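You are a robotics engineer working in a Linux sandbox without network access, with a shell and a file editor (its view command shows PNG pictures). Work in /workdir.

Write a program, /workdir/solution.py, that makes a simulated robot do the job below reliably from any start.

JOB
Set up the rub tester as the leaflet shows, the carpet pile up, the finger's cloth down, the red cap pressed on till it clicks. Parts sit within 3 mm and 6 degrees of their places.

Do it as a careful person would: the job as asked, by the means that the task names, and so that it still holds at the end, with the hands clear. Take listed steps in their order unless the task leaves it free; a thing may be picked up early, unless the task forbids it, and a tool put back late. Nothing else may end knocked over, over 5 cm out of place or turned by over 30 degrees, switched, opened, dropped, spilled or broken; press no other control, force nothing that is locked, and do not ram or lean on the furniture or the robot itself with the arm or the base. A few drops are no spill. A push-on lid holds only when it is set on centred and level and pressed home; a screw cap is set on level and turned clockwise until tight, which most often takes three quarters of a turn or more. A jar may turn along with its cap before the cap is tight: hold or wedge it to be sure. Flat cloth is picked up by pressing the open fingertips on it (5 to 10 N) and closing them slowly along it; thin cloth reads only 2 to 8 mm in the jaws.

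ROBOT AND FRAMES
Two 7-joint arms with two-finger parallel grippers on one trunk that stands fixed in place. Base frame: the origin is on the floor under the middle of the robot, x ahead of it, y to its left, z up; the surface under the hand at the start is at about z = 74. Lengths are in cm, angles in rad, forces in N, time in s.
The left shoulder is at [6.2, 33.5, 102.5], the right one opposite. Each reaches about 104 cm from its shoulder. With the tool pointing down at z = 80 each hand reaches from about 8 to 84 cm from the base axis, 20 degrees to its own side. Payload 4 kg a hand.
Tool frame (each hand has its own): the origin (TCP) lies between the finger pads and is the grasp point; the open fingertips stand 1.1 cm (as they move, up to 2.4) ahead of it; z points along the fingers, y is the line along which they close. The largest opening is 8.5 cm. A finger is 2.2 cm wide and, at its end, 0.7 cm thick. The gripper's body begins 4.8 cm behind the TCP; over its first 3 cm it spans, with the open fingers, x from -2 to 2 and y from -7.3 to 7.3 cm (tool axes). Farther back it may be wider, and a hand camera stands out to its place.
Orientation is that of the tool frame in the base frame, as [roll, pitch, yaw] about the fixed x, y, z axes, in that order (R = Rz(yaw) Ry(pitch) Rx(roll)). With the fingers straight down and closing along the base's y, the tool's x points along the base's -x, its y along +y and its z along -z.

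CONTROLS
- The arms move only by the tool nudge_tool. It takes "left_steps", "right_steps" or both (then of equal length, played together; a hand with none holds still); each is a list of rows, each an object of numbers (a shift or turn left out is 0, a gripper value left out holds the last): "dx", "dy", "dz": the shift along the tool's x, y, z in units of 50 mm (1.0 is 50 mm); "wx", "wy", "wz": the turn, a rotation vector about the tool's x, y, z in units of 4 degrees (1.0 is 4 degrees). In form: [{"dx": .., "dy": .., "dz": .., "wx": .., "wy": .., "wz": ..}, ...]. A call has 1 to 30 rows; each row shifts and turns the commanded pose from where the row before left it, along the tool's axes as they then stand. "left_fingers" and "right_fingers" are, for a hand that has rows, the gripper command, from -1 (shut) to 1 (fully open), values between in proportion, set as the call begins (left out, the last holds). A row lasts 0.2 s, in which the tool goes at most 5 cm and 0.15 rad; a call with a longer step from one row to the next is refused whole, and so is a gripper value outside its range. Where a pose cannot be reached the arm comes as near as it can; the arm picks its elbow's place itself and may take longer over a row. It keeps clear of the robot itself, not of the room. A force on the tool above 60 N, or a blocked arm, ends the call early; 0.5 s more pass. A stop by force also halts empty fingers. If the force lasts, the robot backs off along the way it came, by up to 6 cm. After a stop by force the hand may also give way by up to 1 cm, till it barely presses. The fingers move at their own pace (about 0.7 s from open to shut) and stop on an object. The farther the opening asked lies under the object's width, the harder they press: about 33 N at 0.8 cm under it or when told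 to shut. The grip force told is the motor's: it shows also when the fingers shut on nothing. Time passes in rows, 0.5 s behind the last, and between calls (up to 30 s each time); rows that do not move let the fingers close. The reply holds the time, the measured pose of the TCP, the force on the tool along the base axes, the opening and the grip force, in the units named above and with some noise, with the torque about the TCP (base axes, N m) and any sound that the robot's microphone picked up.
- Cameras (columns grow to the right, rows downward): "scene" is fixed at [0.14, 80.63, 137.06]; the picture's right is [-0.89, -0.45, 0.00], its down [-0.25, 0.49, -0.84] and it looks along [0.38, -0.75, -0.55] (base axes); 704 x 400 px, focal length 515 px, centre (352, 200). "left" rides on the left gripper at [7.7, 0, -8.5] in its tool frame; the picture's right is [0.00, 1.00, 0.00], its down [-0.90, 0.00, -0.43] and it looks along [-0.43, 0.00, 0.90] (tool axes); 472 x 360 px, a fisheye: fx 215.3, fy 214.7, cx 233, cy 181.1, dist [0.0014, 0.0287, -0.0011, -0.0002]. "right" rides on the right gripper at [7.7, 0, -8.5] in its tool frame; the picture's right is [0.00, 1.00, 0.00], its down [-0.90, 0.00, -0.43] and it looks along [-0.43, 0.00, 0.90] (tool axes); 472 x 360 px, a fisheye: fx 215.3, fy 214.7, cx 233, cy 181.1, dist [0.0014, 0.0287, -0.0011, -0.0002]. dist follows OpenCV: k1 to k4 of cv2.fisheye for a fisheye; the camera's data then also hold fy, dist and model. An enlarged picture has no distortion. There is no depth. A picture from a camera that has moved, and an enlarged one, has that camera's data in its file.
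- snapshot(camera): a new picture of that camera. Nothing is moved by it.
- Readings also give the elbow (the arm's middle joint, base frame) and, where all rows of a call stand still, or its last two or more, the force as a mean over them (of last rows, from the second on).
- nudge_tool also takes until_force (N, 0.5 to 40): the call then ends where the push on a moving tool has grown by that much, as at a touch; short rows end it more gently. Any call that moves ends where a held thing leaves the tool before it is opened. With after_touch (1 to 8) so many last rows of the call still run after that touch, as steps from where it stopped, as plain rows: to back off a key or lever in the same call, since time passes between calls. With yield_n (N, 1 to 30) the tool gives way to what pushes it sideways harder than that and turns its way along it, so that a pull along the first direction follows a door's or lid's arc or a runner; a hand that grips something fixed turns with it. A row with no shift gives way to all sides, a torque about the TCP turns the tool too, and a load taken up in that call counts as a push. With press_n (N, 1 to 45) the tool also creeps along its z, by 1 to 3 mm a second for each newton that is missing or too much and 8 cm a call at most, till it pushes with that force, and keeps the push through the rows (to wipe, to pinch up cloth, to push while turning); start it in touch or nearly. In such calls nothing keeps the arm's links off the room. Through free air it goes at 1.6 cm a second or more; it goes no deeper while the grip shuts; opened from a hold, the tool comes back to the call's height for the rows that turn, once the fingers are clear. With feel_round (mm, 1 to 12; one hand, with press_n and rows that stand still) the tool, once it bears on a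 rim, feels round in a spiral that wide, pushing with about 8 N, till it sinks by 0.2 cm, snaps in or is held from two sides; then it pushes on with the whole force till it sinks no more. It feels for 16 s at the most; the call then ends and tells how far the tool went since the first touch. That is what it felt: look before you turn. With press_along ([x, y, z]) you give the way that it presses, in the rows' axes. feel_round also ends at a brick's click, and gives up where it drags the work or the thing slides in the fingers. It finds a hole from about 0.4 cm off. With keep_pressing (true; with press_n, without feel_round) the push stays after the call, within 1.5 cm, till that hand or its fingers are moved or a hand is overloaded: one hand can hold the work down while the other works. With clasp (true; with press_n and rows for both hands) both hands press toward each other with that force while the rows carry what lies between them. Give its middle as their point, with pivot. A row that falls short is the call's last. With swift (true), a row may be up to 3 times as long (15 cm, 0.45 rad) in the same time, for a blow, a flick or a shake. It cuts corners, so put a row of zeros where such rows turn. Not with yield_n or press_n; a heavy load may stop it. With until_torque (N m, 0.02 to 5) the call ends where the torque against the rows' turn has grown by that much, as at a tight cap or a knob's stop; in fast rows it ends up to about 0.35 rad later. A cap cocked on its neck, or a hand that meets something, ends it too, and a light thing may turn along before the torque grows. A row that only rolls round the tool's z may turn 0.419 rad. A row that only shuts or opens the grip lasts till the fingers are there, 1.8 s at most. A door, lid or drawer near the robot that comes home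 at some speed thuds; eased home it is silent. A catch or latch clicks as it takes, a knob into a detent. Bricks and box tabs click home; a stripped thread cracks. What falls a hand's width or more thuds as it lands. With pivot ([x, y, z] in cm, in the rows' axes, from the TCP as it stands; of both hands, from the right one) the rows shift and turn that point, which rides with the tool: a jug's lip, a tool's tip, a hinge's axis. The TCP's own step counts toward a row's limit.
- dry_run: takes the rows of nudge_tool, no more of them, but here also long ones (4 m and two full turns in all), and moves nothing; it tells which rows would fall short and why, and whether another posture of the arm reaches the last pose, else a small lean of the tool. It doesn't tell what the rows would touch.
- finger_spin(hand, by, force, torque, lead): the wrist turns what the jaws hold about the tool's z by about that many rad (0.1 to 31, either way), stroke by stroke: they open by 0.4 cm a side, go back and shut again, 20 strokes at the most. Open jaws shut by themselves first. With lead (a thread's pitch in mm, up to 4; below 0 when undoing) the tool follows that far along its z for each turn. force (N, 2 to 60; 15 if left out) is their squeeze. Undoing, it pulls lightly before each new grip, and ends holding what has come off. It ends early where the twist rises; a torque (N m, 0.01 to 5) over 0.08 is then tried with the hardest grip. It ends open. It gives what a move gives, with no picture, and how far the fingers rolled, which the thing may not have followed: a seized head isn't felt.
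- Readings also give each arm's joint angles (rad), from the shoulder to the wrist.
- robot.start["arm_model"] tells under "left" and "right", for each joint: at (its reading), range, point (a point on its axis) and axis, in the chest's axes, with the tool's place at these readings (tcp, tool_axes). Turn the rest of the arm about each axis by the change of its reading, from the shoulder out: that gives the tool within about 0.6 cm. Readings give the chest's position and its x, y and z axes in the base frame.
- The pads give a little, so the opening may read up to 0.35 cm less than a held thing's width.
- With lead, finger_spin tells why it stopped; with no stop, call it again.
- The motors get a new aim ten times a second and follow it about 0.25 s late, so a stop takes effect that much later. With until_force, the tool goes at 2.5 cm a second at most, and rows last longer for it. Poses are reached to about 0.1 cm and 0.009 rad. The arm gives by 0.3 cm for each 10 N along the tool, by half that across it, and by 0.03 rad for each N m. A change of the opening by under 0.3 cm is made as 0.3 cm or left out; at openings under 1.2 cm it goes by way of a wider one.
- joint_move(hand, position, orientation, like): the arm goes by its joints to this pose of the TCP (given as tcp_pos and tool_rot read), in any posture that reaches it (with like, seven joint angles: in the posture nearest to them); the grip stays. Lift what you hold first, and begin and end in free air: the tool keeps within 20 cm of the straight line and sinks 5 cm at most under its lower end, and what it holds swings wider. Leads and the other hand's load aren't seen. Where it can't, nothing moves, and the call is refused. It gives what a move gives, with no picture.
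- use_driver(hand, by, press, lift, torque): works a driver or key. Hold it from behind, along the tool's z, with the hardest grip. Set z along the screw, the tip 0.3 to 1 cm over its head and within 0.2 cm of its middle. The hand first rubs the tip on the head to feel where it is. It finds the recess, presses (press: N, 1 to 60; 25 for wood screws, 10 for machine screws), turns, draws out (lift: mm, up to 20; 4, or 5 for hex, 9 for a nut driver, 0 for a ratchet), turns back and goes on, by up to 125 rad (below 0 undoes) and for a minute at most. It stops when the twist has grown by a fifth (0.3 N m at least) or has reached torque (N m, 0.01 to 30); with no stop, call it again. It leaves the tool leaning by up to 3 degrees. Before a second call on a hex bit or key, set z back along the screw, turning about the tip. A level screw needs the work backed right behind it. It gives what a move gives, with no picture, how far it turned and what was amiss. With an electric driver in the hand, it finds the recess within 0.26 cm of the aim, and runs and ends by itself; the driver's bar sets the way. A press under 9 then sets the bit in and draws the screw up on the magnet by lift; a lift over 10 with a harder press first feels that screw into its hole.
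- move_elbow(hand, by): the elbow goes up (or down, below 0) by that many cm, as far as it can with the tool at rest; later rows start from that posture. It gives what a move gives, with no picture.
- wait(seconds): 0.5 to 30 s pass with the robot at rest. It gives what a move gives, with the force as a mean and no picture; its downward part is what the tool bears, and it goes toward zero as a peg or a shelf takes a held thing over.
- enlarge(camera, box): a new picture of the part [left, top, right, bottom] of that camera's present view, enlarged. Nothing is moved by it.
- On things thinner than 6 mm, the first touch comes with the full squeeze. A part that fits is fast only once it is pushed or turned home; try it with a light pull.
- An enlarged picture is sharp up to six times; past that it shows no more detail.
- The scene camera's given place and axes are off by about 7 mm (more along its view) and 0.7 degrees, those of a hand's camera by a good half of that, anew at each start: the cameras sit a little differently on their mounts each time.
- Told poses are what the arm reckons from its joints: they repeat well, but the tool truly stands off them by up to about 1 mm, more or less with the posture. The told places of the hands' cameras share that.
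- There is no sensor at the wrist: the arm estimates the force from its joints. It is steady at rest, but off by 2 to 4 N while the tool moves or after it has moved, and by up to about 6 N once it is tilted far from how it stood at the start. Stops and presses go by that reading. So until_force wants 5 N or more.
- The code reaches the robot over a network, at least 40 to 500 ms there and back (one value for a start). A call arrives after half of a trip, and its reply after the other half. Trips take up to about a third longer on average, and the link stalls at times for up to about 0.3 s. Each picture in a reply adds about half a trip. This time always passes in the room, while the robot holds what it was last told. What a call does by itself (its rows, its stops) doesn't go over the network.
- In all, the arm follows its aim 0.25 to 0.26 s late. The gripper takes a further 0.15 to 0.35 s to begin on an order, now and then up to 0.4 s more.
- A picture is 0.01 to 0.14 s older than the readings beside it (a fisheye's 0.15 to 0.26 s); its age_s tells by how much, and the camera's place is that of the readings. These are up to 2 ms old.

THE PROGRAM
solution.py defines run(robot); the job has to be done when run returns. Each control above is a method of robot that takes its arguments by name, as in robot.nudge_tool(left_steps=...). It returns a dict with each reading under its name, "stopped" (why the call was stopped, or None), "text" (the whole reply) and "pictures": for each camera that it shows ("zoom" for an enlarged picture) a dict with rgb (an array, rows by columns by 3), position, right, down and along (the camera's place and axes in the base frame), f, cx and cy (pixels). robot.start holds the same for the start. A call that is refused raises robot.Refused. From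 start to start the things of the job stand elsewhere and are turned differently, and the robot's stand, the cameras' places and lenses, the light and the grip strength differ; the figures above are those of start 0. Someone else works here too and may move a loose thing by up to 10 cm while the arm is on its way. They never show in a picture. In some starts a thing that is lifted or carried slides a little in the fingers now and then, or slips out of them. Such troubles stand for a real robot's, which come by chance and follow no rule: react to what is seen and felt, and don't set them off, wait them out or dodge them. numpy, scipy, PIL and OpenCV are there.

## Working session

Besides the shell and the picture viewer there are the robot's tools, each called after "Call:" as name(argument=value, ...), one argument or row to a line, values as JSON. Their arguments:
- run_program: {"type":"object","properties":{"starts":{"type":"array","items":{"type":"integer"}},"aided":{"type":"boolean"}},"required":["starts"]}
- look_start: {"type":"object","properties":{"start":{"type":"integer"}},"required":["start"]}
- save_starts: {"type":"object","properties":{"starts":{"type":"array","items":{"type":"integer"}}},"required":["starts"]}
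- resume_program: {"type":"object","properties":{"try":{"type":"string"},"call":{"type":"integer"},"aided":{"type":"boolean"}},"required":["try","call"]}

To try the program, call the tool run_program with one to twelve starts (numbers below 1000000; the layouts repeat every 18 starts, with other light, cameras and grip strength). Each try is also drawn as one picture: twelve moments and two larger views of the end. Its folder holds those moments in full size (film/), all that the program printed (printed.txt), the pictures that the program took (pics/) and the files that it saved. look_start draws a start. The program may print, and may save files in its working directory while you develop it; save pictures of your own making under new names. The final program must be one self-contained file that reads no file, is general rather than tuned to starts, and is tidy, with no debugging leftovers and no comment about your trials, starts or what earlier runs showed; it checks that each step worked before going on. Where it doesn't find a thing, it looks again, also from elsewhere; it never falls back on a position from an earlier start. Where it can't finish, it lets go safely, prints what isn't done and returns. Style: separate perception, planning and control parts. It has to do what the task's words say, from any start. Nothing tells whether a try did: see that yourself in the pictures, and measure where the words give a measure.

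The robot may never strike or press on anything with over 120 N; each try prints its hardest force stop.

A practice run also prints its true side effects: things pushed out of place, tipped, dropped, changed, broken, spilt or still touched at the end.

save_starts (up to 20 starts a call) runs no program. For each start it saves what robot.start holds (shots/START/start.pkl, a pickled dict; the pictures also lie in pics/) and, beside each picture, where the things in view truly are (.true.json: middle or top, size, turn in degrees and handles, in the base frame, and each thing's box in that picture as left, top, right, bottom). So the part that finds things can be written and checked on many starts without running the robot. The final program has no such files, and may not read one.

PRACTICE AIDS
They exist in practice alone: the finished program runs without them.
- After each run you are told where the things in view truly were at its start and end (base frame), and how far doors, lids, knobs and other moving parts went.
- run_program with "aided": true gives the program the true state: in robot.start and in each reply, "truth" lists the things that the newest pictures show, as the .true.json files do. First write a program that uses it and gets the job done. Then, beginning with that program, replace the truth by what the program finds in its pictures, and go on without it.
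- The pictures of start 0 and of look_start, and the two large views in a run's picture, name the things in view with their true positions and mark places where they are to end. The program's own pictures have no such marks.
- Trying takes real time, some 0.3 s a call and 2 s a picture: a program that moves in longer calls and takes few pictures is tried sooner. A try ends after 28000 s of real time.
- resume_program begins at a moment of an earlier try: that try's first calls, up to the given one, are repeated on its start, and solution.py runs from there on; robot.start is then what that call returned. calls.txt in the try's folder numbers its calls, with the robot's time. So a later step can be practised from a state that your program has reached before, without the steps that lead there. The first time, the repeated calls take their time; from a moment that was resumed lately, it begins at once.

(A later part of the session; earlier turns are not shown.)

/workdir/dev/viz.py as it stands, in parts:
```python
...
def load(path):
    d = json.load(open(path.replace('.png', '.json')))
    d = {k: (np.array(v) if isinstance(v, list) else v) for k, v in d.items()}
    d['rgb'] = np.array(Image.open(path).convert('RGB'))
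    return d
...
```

Call:
run_program(
  starts=[48,49,50,51,52,53,54,55],
)

```text
start 48: the program ran to its end; ended at 1228 s after 731 calls; force stops 0; side effects: none; picture: runs/018_start48/film.png
truly, at the start (base frame, cm): purple carpet specimen middle [48.3, -11.4, 74.5], turned -44.0 degrees; hold-down frame middle [34.9, -10.9, 74.4], turned 88.0 degrees; crank block middle [43.5, 41.9, 76.1], turned 57.0 degrees; rubbing arm middle [31.6, 33.2, 74.5], turned 93.0 degrees; rubbing finger middle [43.9, 26.0, 77.8], turned -74.0 degrees; blue ring weight middle [42.5, 7.2, 75.1], turned 53.0 degrees; red retaining cap middle [32.8, 13.7, 75.2], turned 125.0 degrees; green tube plug middle [36.6, -25.3, 74.7], turned 179.0 degrees; yellow tube plug middle [44.6, -25.3, 74.7], turned 179.0 degrees; green tube plug middle [28.6, -25.3, 74.7], turned 179.0 degrees
truly, at the end (base frame, cm): purple carpet specimen middle [53.5, 6.5, 77.5], turned 90.0 degrees; hold-down frame middle [53.6, 6.5, 78.4], turned -90.0 degrees; crank block middle [53.5, 27.5, 81.1], turned -89.0 degrees; rubbing arm middle [53.5, 19.0, 81.1], turned -90.0 degrees; rubbing finger middle [53.5, 9.0, 81.8], turned -42.0 degrees; blue ring weight middle [53.6, 9.0, 84.3], turned 103.0 degrees; red retaining cap middle [53.5, 29.3, 82.9], turned 154.0 degrees; leaflet middle [74.3, 7.9, 87.3], turned -105.0 degrees; blue tube plug middle [32.6, -43.3, 74.7], turned 179.0 degrees; blue tube plug middle [40.6, -43.3, 74.7], turned 179.0 degrees; green tube plug middle [36.6, -25.3, 74.7], turned 179.0 degrees; green tube plug middle [28.6, -25.3, 74.7], turned 179.0 degrees; yellow tube plug middle [44.6, -25.3, 74.7], turned 179.0 degrees

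start 49: the program ran to its end; ended at 527 s after 412 calls; force stops 0; side effects: none; picture: runs/018_start49/film.png
truly, at the start (base frame, cm): purple carpet specimen middle [46.4, 0.9, 74.5], turned -117.0 degrees; hold-down frame middle [35.5, 5.9, 74.4], turned -82.0 degrees; crank block middle [44.3, 43.6, 76.1], turned 80.0 degrees; rubbing arm middle [34.2, 28.4, 74.5], turned -84.0 degrees; rubbing finger middle [49.6, 30.9, 77.8], turned -100.0 degrees; blue ring weight middle [44.0, 16.2, 75.1], turned -18.0 degrees; red retaining cap middle [43.2, 27.6, 75.2], turned -117.0 degrees; green tube plug middle [33.6, -20.3, 74.7], turned 179.0 degrees; green tube plug middle [41.6, -20.3, 74.7], turned 179.0 degrees; yellow tube plug middle [49.6, -20.3, 74.7], turned 179.0 degrees
truly, at the end (base frame, cm): purple carpet specimen middle [58.5, 11.5, 77.5], turned -90.0 degrees; hold-down frame middle [58.6, 11.5, 78.4], turned -90.0 degrees; crank block middle [58.6, 32.5, 81.1], turned -91.0 degrees; rubbing arm middle [58.4, 24.1, 81.1], turned -91.0 degrees; rubbing finger middle [58.3, 14.1, 81.8], turned -33.0 degrees; blue ring weight middle [58.3, 14.1, 84.3], turned -13.0 degrees; red retaining cap middle [58.6, 34.3, 82.9], turned -112.0 degrees; leaflet middle [83.5, 23.8, 87.3], turned -96.0 degrees; blue tube plug middle [37.6, -38.3, 74.7], turned 179.0 degrees; blue tube plug middle [45.6, -38.3, 74.7], turned 179.0 degrees; green tube plug middle [33.6, -20.3, 74.7], turned 179.0 degrees; green tube plug middle [41.6, -20.3, 74.7], turned 179.0 degrees; yellow tube plug middle [49.6, -20.3, 74.7], turned 179.0 degrees

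start 50: the program ran to its end; ended at 542 s after 317 calls; force stops 0; side effects: none; picture: runs/018_start50/film.png
truly, at the start (base frame, cm): purple carpet specimen middle [56.3, -7.8, 74.5], turned -104.0 degrees; hold-down frame middle [42.1, -0.9, 74.4], turned -88.0 degrees; crank block middle [49.8, 46.4, 76.1], turned -39.0 degrees; rubbing arm middle [40.8, 38.3, 74.5], turned 85.0 degrees; rubbing finger middle [53.0, 26.3, 77.8], turned -128.0 degrees; blue ring weight middle [57.9, 41.1, 75.1], turned -167.0 degrees; red retaining cap middle [47.3, 22.1, 75.2], turned -113.0 degrees; green tube plug middle [38.6, -20.3, 74.7], turned 179.0 degrees; green tube plug middle [46.6, -20.3, 74.7], turned 179.0 degrees; yellow tube plug middle [54.6, -20.3, 74.7], turned 179.0 degrees
truly, at the end (base frame, cm): purple carpet specimen middle [63.5, 11.4, 77.5], turned -90.0 degrees; hold-down frame middle [63.6, 11.5, 78.4], turned -90.0 degrees; crank block middle [63.6, 32.5, 81.1], turned -92.0 degrees; rubbing arm middle [63.4, 24.1, 81.1], turned -91.0 degrees; rubbing finger middle [53.0, 26.3, 77.8], turned -128.0 degrees; blue ring weight middle [57.9, 41.1, 75.1], turned -167.0 degrees; red retaining cap middle [63.6, 34.3, 82.9], turned -106.0 degrees; blue tube plug middle [42.6, -38.3, 74.7], turned 179.0 degrees; blue tube plug middle [50.6, -38.3, 74.7], turned 179.0 degrees; green tube plug middle [38.6, -20.3, 74.7], turned 179.0 degrees; green tube plug middle [46.6, -20.3, 74.7], turned 179.0 degrees; yellow tube plug middle [54.6, -20.3, 74.7], turned 179.0 degrees
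Not done: not in place are the cap, finger, weight

start 51: the program ran to its end; ended at 531 s after 402 calls; force stops 0; side effects: none; picture: runs/018_start51/film.png
truly, at the start (base frame, cm): purple carpet specimen middle [50.2, 1.5, 74.5], turned -121.0 degrees; hold-down frame middle [55.3, -14.2, 74.4], turned 29.0 degrees; crank block middle [56.7, 37.7, 76.1], turned -89.0 degrees; rubbing arm middle [39.9, 23.6, 74.5], turned 80.0 degrees; rubbing finger middle [54.5, 17.8, 77.8], turned -71.0 degrees; blue ring weight middle [49.3, 15.4, 75.1], turned -102.0 degrees; red retaining cap middle [55.7, 29.3, 75.2], turned 133.0 degrees; green tube plug middle [38.6, -25.3, 74.7], turned 179.0 degrees; green tube plug middle [46.6, -25.3, 74.7], turned 179.0 degrees; yellow tube plug middle [54.6, -25.3, 74.7], turned 179.0 degrees
truly, at the end (base frame, cm): purple carpet specimen middle [63.5, 6.5, 77.5], turned -90.0 degrees; hold-down frame middle [63.5, 6.5, 78.4], turned 90.0 degrees; crank block middle [63.6, 27.5, 81.1], turned -93.0 degrees; rubbing arm middle [63.4, 19.1, 81.1], turned -91.0 degrees; rubbing finger middle [63.2, 9.2, 81.8], turned -77.0 degrees; blue ring weight middle [63.2, 9.2, 84.3], turned -107.0 degrees; red retaining cap middle [63.7, 29.3, 82.9], turned -146.0 degrees; leaflet middle [88.0, 23.0, 87.3], turned -83.0 degrees; blue tube plug middle [42.6, -43.3, 74.7], turned 179.0 degrees; green tube plug middle [38.6, -25.3, 74.7], turned 179.0 degrees; blue tube plug middle [50.6, -43.3, 74.7], turned 179.0 degrees; green tube plug middle [46.6, -25.3, 74.7], turned 179.0 degrees; yellow tube plug middle [54.6, -25.3, 74.7], turned 179.0 degrees

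start 52: the program ran to its end; ended at 648 s after 382 calls; force stops 0; side effects: none; picture: runs/018_start52/film.png
truly, at the start (base frame, cm): purple carpet specimen middle [63.1, -3.3, 74.5], turned -31.0 degrees; hold-down frame middle [46.1, -0.1, 74.4], turned -71.0 degrees; crank block middle [59.2, 43.7, 76.1], turned -132.0 degrees; rubbing arm middle [46.1, 36.8, 74.5], turned -67.0 degrees; rubbing finger middle [58.1, 33.5, 77.8], turned -108.0 degrees; blue ring weight middle [51.8, 14.0, 75.1], turned -143.0 degrees; red retaining cap middle [57.5, 24.4, 75.2], turned -88.0 degrees; green tube plug middle [43.6, -20.3, 74.7], turned 179.0 degrees; green tube plug middle [51.6, -20.3, 74.7], turned 179.0 degrees; yellow tube plug middle [59.6, -20.3, 74.7], turned 179.0 degrees
truly, at the end (base frame, cm): purple carpet specimen middle [68.5, 11.4, 77.5], turned 90.0 degrees; hold-down frame middle [68.5, 11.5, 78.4], turned -90.0 degrees; crank block middle [68.6, 32.5, 81.1], turned -94.0 degrees; rubbing arm middle [68.5, 24.0, 81.1], turned -91.0 degrees; rubbing finger middle [68.4, 14.2, 81.8], turned -126.0 degrees; blue ring weight middle [68.5, 14.2, 84.3], turned -133.0 degrees; red retaining cap middle [68.7, 34.3, 82.9], turned -78.0 degrees; leaflet middle [92.2, 11.1, 87.3], turned -80.0 degrees; blue tube plug middle [47.6, -38.3, 74.7], turned 179.0 degrees; green tube plug middle [43.6, -20.3, 74.7], turned 179.0 degrees; blue tube plug middle [55.6, -38.3, 74.7], turned 179.0 degrees; green tube plug middle [51.6, -20.3, 74.7], turned 179.0 degrees

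start 53: the program ran to its end; ended at 493 s after 309 calls; force stops 0; side effects: none; picture: runs/018_start53/film.png
truly, at the start (base frame, cm): purple carpet specimen middle [38.0, -11.6, 74.5], turned 159.0 degrees; hold-down frame middle [31.5, 4.3, 74.4], turned 124.0 degrees; crank block middle [39.4, 29.0, 76.1], turned -114.0 degrees; rubbing arm middle [31.5, 34.0, 74.5], turned -80.0 degrees; rubbing finger middle [39.3, 19.5, 77.8], turned -69.0 degrees; blue ring weight middle [44.0, 10.9, 75.1], turned -85.0 degrees; red retaining cap middle [47.0, 41.3, 75.2], turned -55.0 degrees
truly, at the end (base frame, cm): purple carpet specimen middle [53.5, 6.4, 77.5], turned -90.0 degrees; hold-down frame middle [53.6, 6.5, 78.4], turned -90.0 degrees; crank block middle [53.6, 27.5, 81.1], turned -92.0 degrees; rubbing arm middle [53.4, 19.0, 81.1], turned -91.0 degrees; rubbing finger middle [39.3, 19.5, 77.8], turned -69.0 degrees; blue ring weight middle [44.0, 10.9, 75.1], turned -85.0 degrees; red retaining cap middle [53.6, 29.3, 82.9], turned -74.0 degrees; blue tube plug middle [32.6, -43.3, 74.7], turned 179.0 degrees; blue tube plug middle [40.6, -43.3, 74.7], turned 179.0 degrees; green tube plug middle [36.6, -25.3, 74.7], turned 179.0 degrees; green tube plug middle [28.6, -25.3, 74.7], turned 179.0 degrees; yellow tube plug middle [44.6, -25.3, 74.7], turned 179.0 degrees
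Not done: not in place are the cap, finger, weight

start 54: the program ran to its end; ended at 629 s after 451 calls; force stops 0; side effects: none; picture: runs/018_start54/film.png
truly, at the start (base frame, cm): purple carpet specimen middle [47.1, -12.5, 74.5], turned 145.0 degrees; hold-down frame middle [29.8, -2.0, 74.4], turned -82.0 degrees; crank block middle [39.1, 34.4, 76.1], turned -95.0 degrees; rubbing arm middle [30.5, 26.4, 74.5], turned -91.0 degrees; rubbing finger middle [44.4, 9.4, 77.8], turned -80.0 degrees; blue ring weight middle [45.0, 39.7, 75.1], turned -85.0 degrees; red retaining cap middle [25.7, 19.0, 75.2], turned 162.0 degrees; green tube plug middle [36.6, -25.3, 74.7], turned 179.0 degrees; yellow tube plug middle [44.6, -25.3, 74.7], turned 179.0 degrees; green tube plug middle [28.6, -25.3, 74.7], turned 179.0 degrees; leaflet middle [72.3, 10.2, 87.3], turned -94.0 degrees
truly, at the end (base frame, cm): purple carpet specimen middle [53.4, 6.5, 77.5], turned -90.0 degrees; hold-down frame middle [53.5, 6.5, 78.4], turned -90.0 degrees; crank block middle [53.6, 27.5, 81.1], turned -92.0 degrees; rubbing arm middle [53.4, 19.0, 81.1], turned -91.0 degrees; rubbing finger middle [53.2, 9.2, 81.8], turned -74.0 degrees; blue ring weight middle [53.3, 9.1, 84.3], turned -121.0 degrees; red retaining cap middle [53.6, 29.3, 82.9], turned -159.0 degrees; leaflet middle [72.3, 10.2, 87.3], turned -94.0 degrees; blue tube plug middle [32.6, -43.3, 74.7], turned 179.0 degrees; blue tube plug middle [40.6, -43.3, 74.7], turned 179.0 degrees; green tube plug middle [36.6, -25.3, 74.7], turned 179.0 degrees; green tube plug middle [28.6, -25.3, 74.7], turned 179.0 degrees; yellow tube plug middle [44.6, -25.3, 74.7], turned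 179.0 degrees

start 55: the program ran to its end; ended at 616 s after 425 calls; force stops 0; side effects: none; picture: runs/018_start55/film.png
truly, at the start (base frame, cm): purple carpet specimen middle [44.2, -1.6, 74.5], turned 149.0 degrees; hold-down frame middle [43.1, 13.4, 74.4], turned -24.0 degrees; crank block middle [47.8, 43.7, 76.1], turned -102.0 degrees; rubbing arm middle [36.4, 39.8, 74.5], turned 97.0 degrees; rubbing finger middle [49.5, 26.8, 77.8], turned -114.0 degrees; blue ring weight middle [58.9, 41.3, 75.1], turned 72.0 degrees; red retaining cap middle [36.3, 24.8, 75.2], turned -177.0 degrees; green tube plug middle [33.6, -20.3, 74.7], turned 179.0 degrees; green tube plug middle [41.6, -20.3, 74.7], turned 179.0 degrees; yellow tube plug middle [49.6, -20.3, 74.7], turned 179.0 degrees
truly, at the end (base frame, cm): purple carpet specimen middle [58.6, 11.6, 77.5], turned 90.0 degrees; hold-down frame middle [58.6, 11.5, 78.4], turned 90.0 degrees; crank block middle [58.6, 32.5, 81.1], turned -91.0 degrees; rubbing arm middle [58.4, 24.1, 81.1], turned -91.0 degrees; blue ring weight middle [58.3, 14.2, 84.3], turned 58.0 degrees; red retaining cap middle [58.6, 34.3, 82.9], turned -156.0 degrees; leaflet middle [81.5, 17.4, 87.3], turned -90.0 degrees; blue tube plug middle [37.6, -38.3, 74.7], turned 179.0 degrees; blue tube plug middle [45.6, -38.3, 74.7], turned 179.0 degrees; green tube plug middle [33.6, -20.3, 74.7], turned 179.0 degrees; green tube plug middle [41.6, -20.3, 74.7], turned 179.0 degrees; yellow tube plug middle [49.6, -20.3, 74.7], turned 179.0 degrees
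```

```bash
cd /workdir && python3 dev/sum.py 018
```

```text
== 018_start48
#55 follow carpet 0.79 22/24 5.82
#73 held carpet 0.98 38/49 [-0.82 0.03 0.03] [0.000 -0.018 0.003]
#117 SETBACK stopped in row 9 : the held thing left the tool [34.94 -11.00 89.50]
#149 locate frame 0.89 187/220 0.37 -144/415 0.91 183/220
#149    at [37.95 -18.19 0.45] [0.00 0.00 1.00]
#160 locate frame 0.87 195/244 0.00 0/0 0.86 198/245
#160    at [37.93 -18.13 0.45] [0.00 0.00 1.00]
#185 SETBACK stopped in row 4 : the held thing left the tool [39.87 -6.43 88.24]
#217 locate frame 0.89 234/282 0.36 -145/422 0.91 239/278
#217    at [35.29 -15.58 0.45] [0.00 0.00 1.00]
#228 locate frame 0.87 184/244 0.00 -1/2 0.88 188/246
#228    at [35.27 -15.55 0.45] [0.00 0.00 1.00]
#336 SETBACK stopped in row 5 : the held thing left the tool [35.07 30.91 84.87]
#369 locate arm 1.00 237/321 0.39 -161/361 1.00 238/321
#369    at [-5.18 -19.80 0.50] [0.00 0.00 1.00]
#379 locate arm 0.94 248/222 0.00 0/0 0.94 247/222
#379    at [-5.26 -19.79 0.50] [0.00 0.00 1.00]
#396 SETBACK stopped in row 1 : the held thing left the tool [33.77 32.10 78.38]
#428 locate arm 0.99 240/318 0.42 -159/358 0.99 241/317
#428    at [-5.28 -19.98 0.50] [0.00 0.00 1.00]
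#438 locate arm 0.93 250/223 0.00 0/0 0.93 249/223
#438    at [-5.29 -19.91 0.50] [0.00 0.00 1.00]
#557 SETBACK stopped in row 4 : the held thing left the tool [46.08 22.07 87.45]
#589 locate finger 0.58 9/47 0.47 -37/90 0.67 54/142
#589    at [3.82 -10.95 1.56] [0.77 -0.58 -0.26]
#599 locate finger 0.00 -2/3 0.00 0/0 0.85 42/64
#599    at [3.78 -10.74 0.82] [0.75 -0.66 -0.01]
#600 plan finger REST[  8. -15.   3.] tilt 0 grip 0 at [-1.7  0.   4.7] lean [61, 30] open 3.8
#604 follow finger 0.55 12/21 0.21
#607 follow finger 0.76 15/21 0.16
downs 0.044 -0.0 0.15 -0.01 0.1 snap 0.09 -0.0 #731 cpu 156.81 lines 34
== 018_start49
#211 held arm 1.00 66/58 [0.01 0.01 -0.31] [0.000 -0.019 -0.001]
#323 down [0.06 0.05 0.30] [-0.60 0.60 3.20]
#408 final 0
downs 0.003 0.022 0.16 0.19 0.12 snap 0.11 0.023 #412 cpu 46.34 lines 3
== 018_start50
#285 SETBACK the arm fell short [63.54 34.33 86.82]
downs 0.14 0.08 -0.023 0.07 0.11 snap #317 cpu 37.64 lines 1
== 018_start51
#238 plan cap seat grip 0 at [0.5 0.  3. ] lean [15, 15] open 4.6
#398 final 0
downs 0.012 0.018 0.16 0.056 0.11 snap 0.1 0.022 #402 cpu 43.47 lines 2
== 018_start52
#127 held frame 0.99 83/94 [-0.01 -0.03 -0.38] [0.002 0.001 -0.001]
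#216 held arm 1.00 74/69 [-0.02 -0.02 -0.28] [0.001 -0.008 -0.000]
#378 final 0
downs 0.038 0.022 -0.002 0.04 0.13 snap 0.06 0.02 #382 cpu 39.76 lines 3
== 018_start53
#167 held block 0.97 22/31 [-0.00 0.01 0.10] [-0.000 0.041 -0.001]
#275 SETBACK the arm fell short [53.44 29.31 86.84]
downs 0.13 0.05 0.22 0.06 0.14 snap #309 cpu 38.21 lines 2
== 018_start54
#169 SETBACK the jaws missed the block [39.08 34.31 80.46]
#202 locate block 0.98 121/197 0.29 -92/202 0.98 125/197
#202    at [2.59 -15.45 0.80] [0.00 0.00 1.00]
#212 locate block 0.84 110/104 0.00 0/0 0.88 109/104
#212    at [2.56 -15.44 0.80] [0.00 0.00 1.00]
#287 held arm 1.00 61/54 [-0.02 -0.03 -0.23] [0.000 -0.011 -0.002]
#310 plan cap seat grip 0 at [-0.5  0.   3. ] lean [15, 15] open 4.6
#447 final 0
downs 0.032 0.028 0.22 0.08 0.15 snap 0.11 0.04 #451 cpu 66.37 lines 8
== 018_start55
#54 follow carpet 0.53 13/33 3.85
#54 SETBACK the carpet isn't where it was seen [44.03 -1.59 79.15]
#85 locate carpet 1.00 135/202 0.95 -76/126 1.00 139/202
#85    at [28.83 -17.51 0.40] [0.00 0.00 1.00]
#95 locate carpet 0.98 129/112 0.00 0/0 0.98 129/112
#95    at [28.78 -17.52 0.40] [0.00 0.00 1.00]
#320 follow finger 0.84 14/24 0.01
#421 final 0
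downs 0.024 0.016 0.043 0.1 0.07 snap 0.07 -0.004 #425 cpu 65.89 lines 8
```

```bash
cd /workdir && tail -n 22 runs/018_start50/notes.txt | cut -c1-260; python3 - <<'EOF'
import pickle
log=pickle.load(open('/workdir/runs/018_start50/log.pkl','rb'))
for i in range(278,292):
    n,k,r=log[i]
    print(i,n,{a:(b if 'steps' not in a else len(b)) for a,b in k.items()}, r.get('left_tcp_pos'), r.get('left_tool_rot'), r.get('left_opening'), r.get('left_wrist_force'), r.get('left_joint angles'), r.get('stopped'))
EOF
tail -n 3 runs/018_start48/notes.txt | cut -c1-300; sed -n '/^#607/,$p' runs/018_start48/notes.txt | cut -c1-200
```

```text
#236   measure arm 1.00 [7.97 -0.01 6.60] [0.000 0.000 -0.002]
#236 fitted arm {fra 272/280/364 1.00, blo 0/3/105 1.00, car 23/23/384 0.00}
#237 plan cap seat grip 0 at [-0.  0.  3.] lean [0, 0] open 4.6
#241 neighbours {fin 8/12/12 0.90, wei 0/0/97 0.00}
#242    follow 0.98 15/11 or 0.96 15/11 0.00
#242 follow cap 0.98 15/11 0.05
#246    follow 1.00 15/11 or 1.00 15/11 0.00
#246 follow cap 1.00 15/11 0.03
#258 grip 2.35 [0.009 0.031 -0.035] [-0.30 -0.20 0.50]
#264    follow 1.00 7/7 or 0.92 7/8 2.11
#264 held cap 1.00 7/7 [0.035 0.012 -0.003] [0.000 -0.008 0.000]
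#264   measure tester 0.72 [-0.034 -0.024 0.005] [0.000 0.000 -0.001]
#264   measure arm 0.99 [7.97 0.02 6.60] [0.000 0.000 -0.000]
#267    follow 1.00 8/7 or 0.79 8/11 2.10
#267 held cap 1.00 8/7 [0.002 0.007 -0.020] [0.000 -0.007 0.000]
#267   measure tester 0.72 [0.040 0.021 0.005] [0.000 0.000 -0.001]
#267   measure arm 0.96 [7.95 0.05 6.60] [0.000 0.000 0.002]
#278 down [-0.01 -0.07 0.11] [0.60 -3.60 0.70]    
#279 TEXT heard: snap
#282 pressed [0.14 -0.06 -0.12] [-5.60 -2.40 24.60]     snap   
#285 SETBACK the arm fell short [63.54 34.33 86.82]
#317 cpu 37.64 {arm 963/1112/364 0.86, cap 7/118/32 0.61, wei 385/415/97 0.99, car 432/496/416 0.00, fra 946/990/364 0.90, blo 0/0/105 0.61, fin 57/72/12 0.94}
278 wait {'seconds': 0.5} [63.5, 34.29, 84.69] [-3.135, -0.01, 1.569] 2.35 [0.6, -3.6, 0.7] [-0.061, 0.817, -0.08, 1.281, 0.08, 1.054, -1.604] None
279 nudge_tool {'until_force': 32, 'left_steps': 9} [63.59, 34.25, 84.52] [3.141, -0.012, 1.571] 2.35 [-7.2, -2.5, 25.8] [-0.058, 0.819, -0.077, 1.286, 0.079, 1.042, -1.606] None
280 wait {'seconds': 0.5} [63.63, 34.26, 84.5] [-3.142, -0.014, 1.569] 2.35 [-6.6, -2.4, 25.4] [-0.058, 0.819, -0.077, 1.286, 0.08, 1.04, -1.604] None
281 wait {'seconds': 0.5} [63.64, 34.3, 84.48] [3.14, -0.014, 1.569] 2.35 [-6.1, -2.5, 24.9] [-0.058, 0.819, -0.077, 1.286, 0.08, 1.038, -1.604] None
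282 wait {'seconds': 0.5} [63.65, 34.3, 84.46] [3.14, -0.014, 1.569] 2.35 [-5.6, -2.4, 24.6] [-0.058, 0.819, -0.077, 1.286, 0.08, 1.038, -1.604] None
283 nudge_tool {'left_fingers': -0.24705882352941178, 'left_steps': 4} [63.65, 34.29, 84.47] [3.14, -0.014, 1.569] 3.2 [1.0, -0.4, 0.4] [-0.056, 0.815, -0.073, 1.29, 0.079, 1.037, -1.604] None
284 wait {'seconds': 0.5} [63.65, 34.29, 84.47] [3.14, -0.014, 1.569] 3.2 [1.1, -0.4, 0.3] [-0.056, 0.815, -0.073, 1.29, 0.079, 1.037, -1.604] None
285 nudge_tool {'left_steps': 5} [63.54, 34.33, 86.82] [-3.138, -0.01, 1.569] 3.2 [0.0, -0.6, -1.5] [-0.056, 0.789, -0.072, 1.262, 0.07, 1.098, -1.595] None
286 wait {'seconds': 0.5} [63.52, 34.33, 86.79] [-3.136, -0.01, 1.569] 3.2 [-0.1, -0.7, -1.3] [-0.056, 0.789, -0.072, 1.26, 0.07, 1.098, -1.595] None
287 nudge_tool {'left_fingers': -0.05882352941176472, 'left_steps': 4} [63.53, 34.32, 86.88] [-3.136, -0.01, 1.569] 4.0 [0.5, -0.6, -1.2] [-0.056, 0.789, -0.072, 1.26, 0.07, 1.101, -1.595] None
288 wait {'seconds': 0.5} [63.53, 34.32, 86.88] [-3.136, -0.01, 1.569] 4.0 [0.5, -0.7, -1.2] [-0.056, 0.789, -0.072, 1.26, 0.07, 1.101, -1.595] None
289 nudge_tool {'left_steps': 4} [63.56, 34.3, 90.88] [-3.138, -0.01, 1.569] 4.0 [-0.4, 0.7, 0.1] [-0.054, 0.745, -0.068, 1.204, 0.063, 1.196, -1.588] None
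290 nudge_tool {'left_steps': 5} [63.5, 34.3, 98.94] [-3.138, -0.01, 1.569] 4.0 [-1.1, -0.7, 0.4] [-0.047, 0.688, -0.059, 1.049, 0.049, 1.408, -1.574] None
291 nudge_tool {'left_fingers': 1.0, 'left_steps': 11} [42.02, 34.12, 98.97] [3.142, -0.004, 1.567] 8.47 [-0.1, 0.1, 0.6] [-0.115, 0.19, -0.099, 1.84, 0.024, 1.112, -1.562] None
#727   measure tester 0.99 [-0.012 0.016 0.013] [0.000 0.000 -0.001]
#727 final 0 {car 108/108/384 0.00, fra 416/433/364 1.00, blo 0/0/105 0.00, arm 628/651/436 0.88, cap 47/64/32 0.96, fin 3/8/12 1.00, wei 212/221/97 0.99}
#731 cpu 156.81
#607    follow 0.76 15/21 or 0.75 15/21 0.18
#607 follow finger 0.76 15/21 0.16
#613 grip 1.61 [-0.020 -0.024 -0.009] [1.00 1.80 -1.30]
#617    follow 1.00 10/13 or 0.77 9/18 2.47
#617 held finger 1.00 10/13 [0.14 0.01 0.04] [0.000 -0.020 0.000]
#620    follow 0.96 11/13 or 0.65 8/18 3.55
#620 held finger 0.96 11/13 [0.013 0.000 -0.005] [-0.000 -0.001 -0.000]
#623 set down [-0.010 0.038 0.054] [2.60 -0.60 -0.40]
#637 locate finger 0.94 45/70 0.00 0/0 0.95 45/71
#637    at [7.72 -15.07 2.56] [0.00 0.00 1.00]
#638 plan finger seat grip 0 at [ 0.  -0.   6.4] lean [0, 0] open 3.8
#641 neighbours {wei 86/97/97 1.00}
#642    follow 0.87 11/23 or 0.87 11/23 0.00
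#642 follow finger 0.87 11/23 0.04
#645    follow 0.91 13/24 or 0.91 13/24 0.00
#645 follow finger 0.91 13/24 0.03
#652 grip 1.61 [0.017 0.054 0.002] [0.50 -0.10 0.20]
#658    follow 0.99 6/17 or 0.59 6/21 2.98
#658 held finger 0.99 6/17 [-0.04 -0.02 0.08] [-0.005 0.022 0.000]
#658   measure tester 1.00 [-0.027 -0.015 -0.018] [0.000 0.000 0.000]
#658   measure arm 1.00 [8.00 -0.05 6.63] [0.000 0.000 -0.005]
#662    follow 1.00 7/17 or 0.42 4/22 2.88
#662 held finger 1.00 7/17 [0.001 -0.001 0.005] [-0.002 0.001 -0.000]
#662   measure tester 0.99 [-0.002 -0.042 -0.013] [0.000 0.000 0.000]
#662   measure arm 0.99 [8.01 -0.05 6.63] [0.000 0.000 -0.005]
#671 down [0.16 -0.11 0.09] [1.00 1.40 -1.20]   
#678   measure tester 0.96 [-0.012 0.008 -0.001] [0.000 0.000 0.001]
#678   measure finger 0.92 [17.97 0.02 4.00] [0.000 0.000 -0.001]
#678 fitted finger {fra 269/286/364 1.00, cap 20/32/32 0.93, arm 353/359/436 0.99, blo 0/0/105 0.00, car 119/119/384 0.00}
#679 plan weight seat grip 0 at [-0.   0.   2.6] lean [0, 0] open 6.8
#682 neighbours
#683    follow 0.97 23/22 or 0.97 23/22 0.00
#683 follow weight 0.97 23/22 0.06
#687    follow 1.00 26/22 or 1.00 26/22 0.00
#687 follow weight 1.00 26/22 0.03
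#691 grip 4.61 [0.004 0.007 -0.017] [2.00 0.40 -0.10]
#698    follow 0.95 21/18 or 0.95 21/18 0.01
#698 held weight 0.95 21/18 [0.015 0.017 0.005] [0.000 0.007 -0.000]
#698   measure tester 0.98 [0.040 0.059 -0.021] [0.000 0.000 -0.001]
#698   measure finger 0.00 [17.97 0.02 4.00] [0.000 0.000 -0.001]
#702    follow 0.97 19/17 or 0.97 20/18 0.02
#702 held weight 0.97 19/17 [0.001 -0.000 0.000] [0.000 0.000 -0.000]
#702   measure tester 0.99 [-0.011 0.017 0.007] [0.000 0.000 -0.001]
#702   measure finger 0.00 [17.97 0.02 4.00] [0.000 0.000 -0.001]
#711 down [0.13 -0.03 -0.00] [0.60 -0.50 -4.50]   
#718   measure tester 0.93 [0.008 -0.019 0.008] [0.000 0.000 0.001]
#718   measure weight 1.00 [18.00 0.12 9.19] [0.000 0.000 0.001]
#718 fitted weight {fra 193/206/364 1.00, cap 0/0/32 0.00, fin 3/4/12 0.00, arm 267/279/436 0.99, blo 0/0/105 0.00, car 8/8/384 0.00}
#727   measure tester 0.99 [-0.012 0.016 0.013] [0.000 0.000 -0.001]
#727 final 0 {car 108/108/384 0.00, fra 416/433/364 1.00, blo 0/0/105 0.00, arm 628/651/436 0.88, cap 47/64/32 0.96, fin 3/8/12 1.00, wei 212/221/97 0.99}
#731 cpu 156.81
```

```bash
cd /workdir && python3 - <<'EOF'
import pickle,glob
log=pickle.load(open('/workdir/runs/018_start50/log.pkl','rb'))
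for i in (279,283,285):
    n,k,r=log[i]
    print(i,[l for l in r['text'].split('\n') if not l.startswith(('right','chest'))], {q:r[q] for q in r if q not in('text','pictures') and not q.startswith(('right','left','chest'))})
    print([round(s['dz']*5,2) for s in k['left_steps']])
print()
for f in sorted(glob.glob('/workdir/runs/01[568]*/log.pkl')):
    log=pickle.load(open(f,'rb'))
    for i,(n,k,r) in enumerate(log):
        if k.get('until_force')==32:
            print(f.split('/')[-2], log[i-1][2]['left_tcp_pos'], r['left_tcp_pos'], r['left_wrist_force'], r['stopped'], r.get('heard'), '| after', log[i+1][2]['left_tcp_pos'], log[i+1][2]['left_wrist_force'])
EOF
```

```text
279 ['clock: 474.7', 'left_tcp_pos: [63.59, 34.25, 84.52]', 'left_tool_rot: [3.141, -0.012, 1.571]', 'left_wrist_force: [-7.2, -2.5, 25.8]', 'left_ft_torque: [-0.07, 0.62, -0.1]', 'left_opening: 2.35', 'left_grip_force: 36.3', 'left_joint angles: [-0.058, 0.819, -0.077, 1.286, 0.079, 1.042, -1.606]', 'left_elbow: [36.62, 35.29, 131.29]', "left joints allow a turn about the tool's z of: [5.236, -2.094]", 'heard: snap'] {'stopped': None, 'clock': 474.7, 'heard': 'snap'}
[0.2, 0.2, 0.2, 0.2, 0.2, 0.2, 0.2, 0.2, 0.2]
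283 ['clock: 482.3', 'left_tcp_pos: [63.65, 34.29, 84.47]', 'left_tool_rot: [3.14, -0.014, 1.569]', 'left_wrist_force: [1.0, -0.4, 0.4]', 'left_mean force: [0.96, -0.7, 0.4]', 'left_ft_torque: [-0.07, 0.31, -0.13]', 'left_opening: 3.2', 'left_grip_force: 0.0', 'left_joint angles: [-0.056, 0.815, -0.073, 1.29, 0.079, 1.037, -1.604]', 'left_elbow: [36.49, 35.2, 131.31]', "left joints allow a turn about the tool's z of: [5.236, -2.094]"] {'stopped': None, 'clock': 482.3}
[0.0, 0.0, 0.0, 0.0]
285 ['clock: 485.8', 'left_tcp_pos: [63.54, 34.33, 86.82]', 'left_tool_rot: [-3.138, -0.01, 1.569]', 'left_wrist_force: [0.0, -0.6, -1.5]', 'left_ft_torque: [-0.01, 0.15, 0.02]', 'left_opening: 3.2', 'left_grip_force: 0.1', 'left_joint angles: [-0.056, 0.789, -0.072, 1.262, 0.07, 1.098, -1.595]', 'left_elbow: [35.71, 35.19, 132.19]', "left joints allow a turn about the tool's z of: [5.236, -2.094]"] {'stopped': None, 'clock': 485.8}
[-0.8, -0.8, -0.8, -0.8, -0.8]

015_start1 [58.59, 34.3, 84.69] [58.59, 34.31, 84.19] [-4.3, -2.2, 23.8] None snap | after [58.59, 34.31, 84.19] [-4.2, -2.2, 23.9]
016_start2 [63.54, 29.35, 84.7] [63.57, 29.37, 84.0] [-4.0, -1.2, 20.3] None snap | after [63.57, 29.37, 83.99] [-3.8, -1.2, 20.6]
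016_start4 [53.49, 29.19, 84.72] [53.51, 29.2, 84.0] [-5.7, -2.1, 20.5] None snap | after [53.53, 29.2, 84.0] [-5.2, -2.0, 20.2]
018_start48 [53.41, 29.25, 84.69] [53.42, 29.29, 84.09] [-3.2, 0.0, 21.1] None snap | after [53.44, 29.29, 84.09] [-1.7, 0.4, 20.4]
018_start49 [58.53, 34.26, 84.73] [58.55, 34.24, 84.25] [-4.9, 0.3, 23.2] None snap | after [58.57, 34.24, 84.25] [-4.6, 0.4, 23.5]
018_start50 [63.5, 34.29, 84.69] [63.59, 34.25, 84.52] [-7.2, -2.5, 25.8] None snap | after [63.63, 34.26, 84.5] [-6.6, -2.4, 25.4]
018_start51 [63.49, 28.71, 84.76] [63.59, 28.72, 84.48] [-8.5, -0.9, 23.8] None snap | after [63.6, 28.72, 84.43] [-7.8, -1.0, 22.9]
018_start52 [68.64, 34.18, 84.75] [68.65, 34.16, 84.48] [-8.2, -1.0, 22.1] None snap | after [68.69, 34.16, 84.36] [-7.1, -1.0, 20.4]
018_start53 [53.49, 29.27, 84.7] [53.52, 29.25, 84.42] [-9.0, -2.5, 30.7] None snap | after [53.55, 29.25, 84.39] [-8.3, -2.5, 30.5]
018_start54 [53.57, 29.67, 84.59] [53.64, 29.65, 84.32] [-7.1, 2.3, 31.0] None snap | after [53.66, 29.64, 84.31] [-6.9, 2.3, 30.9]
018_start55 [58.51, 34.19, 84.52] [58.53, 34.2, 84.07] [-6.9, -2.5, 24.1] None snap | after [58.55, 34.21, 84.04] [-6.7, -2.7, 24.1]
```

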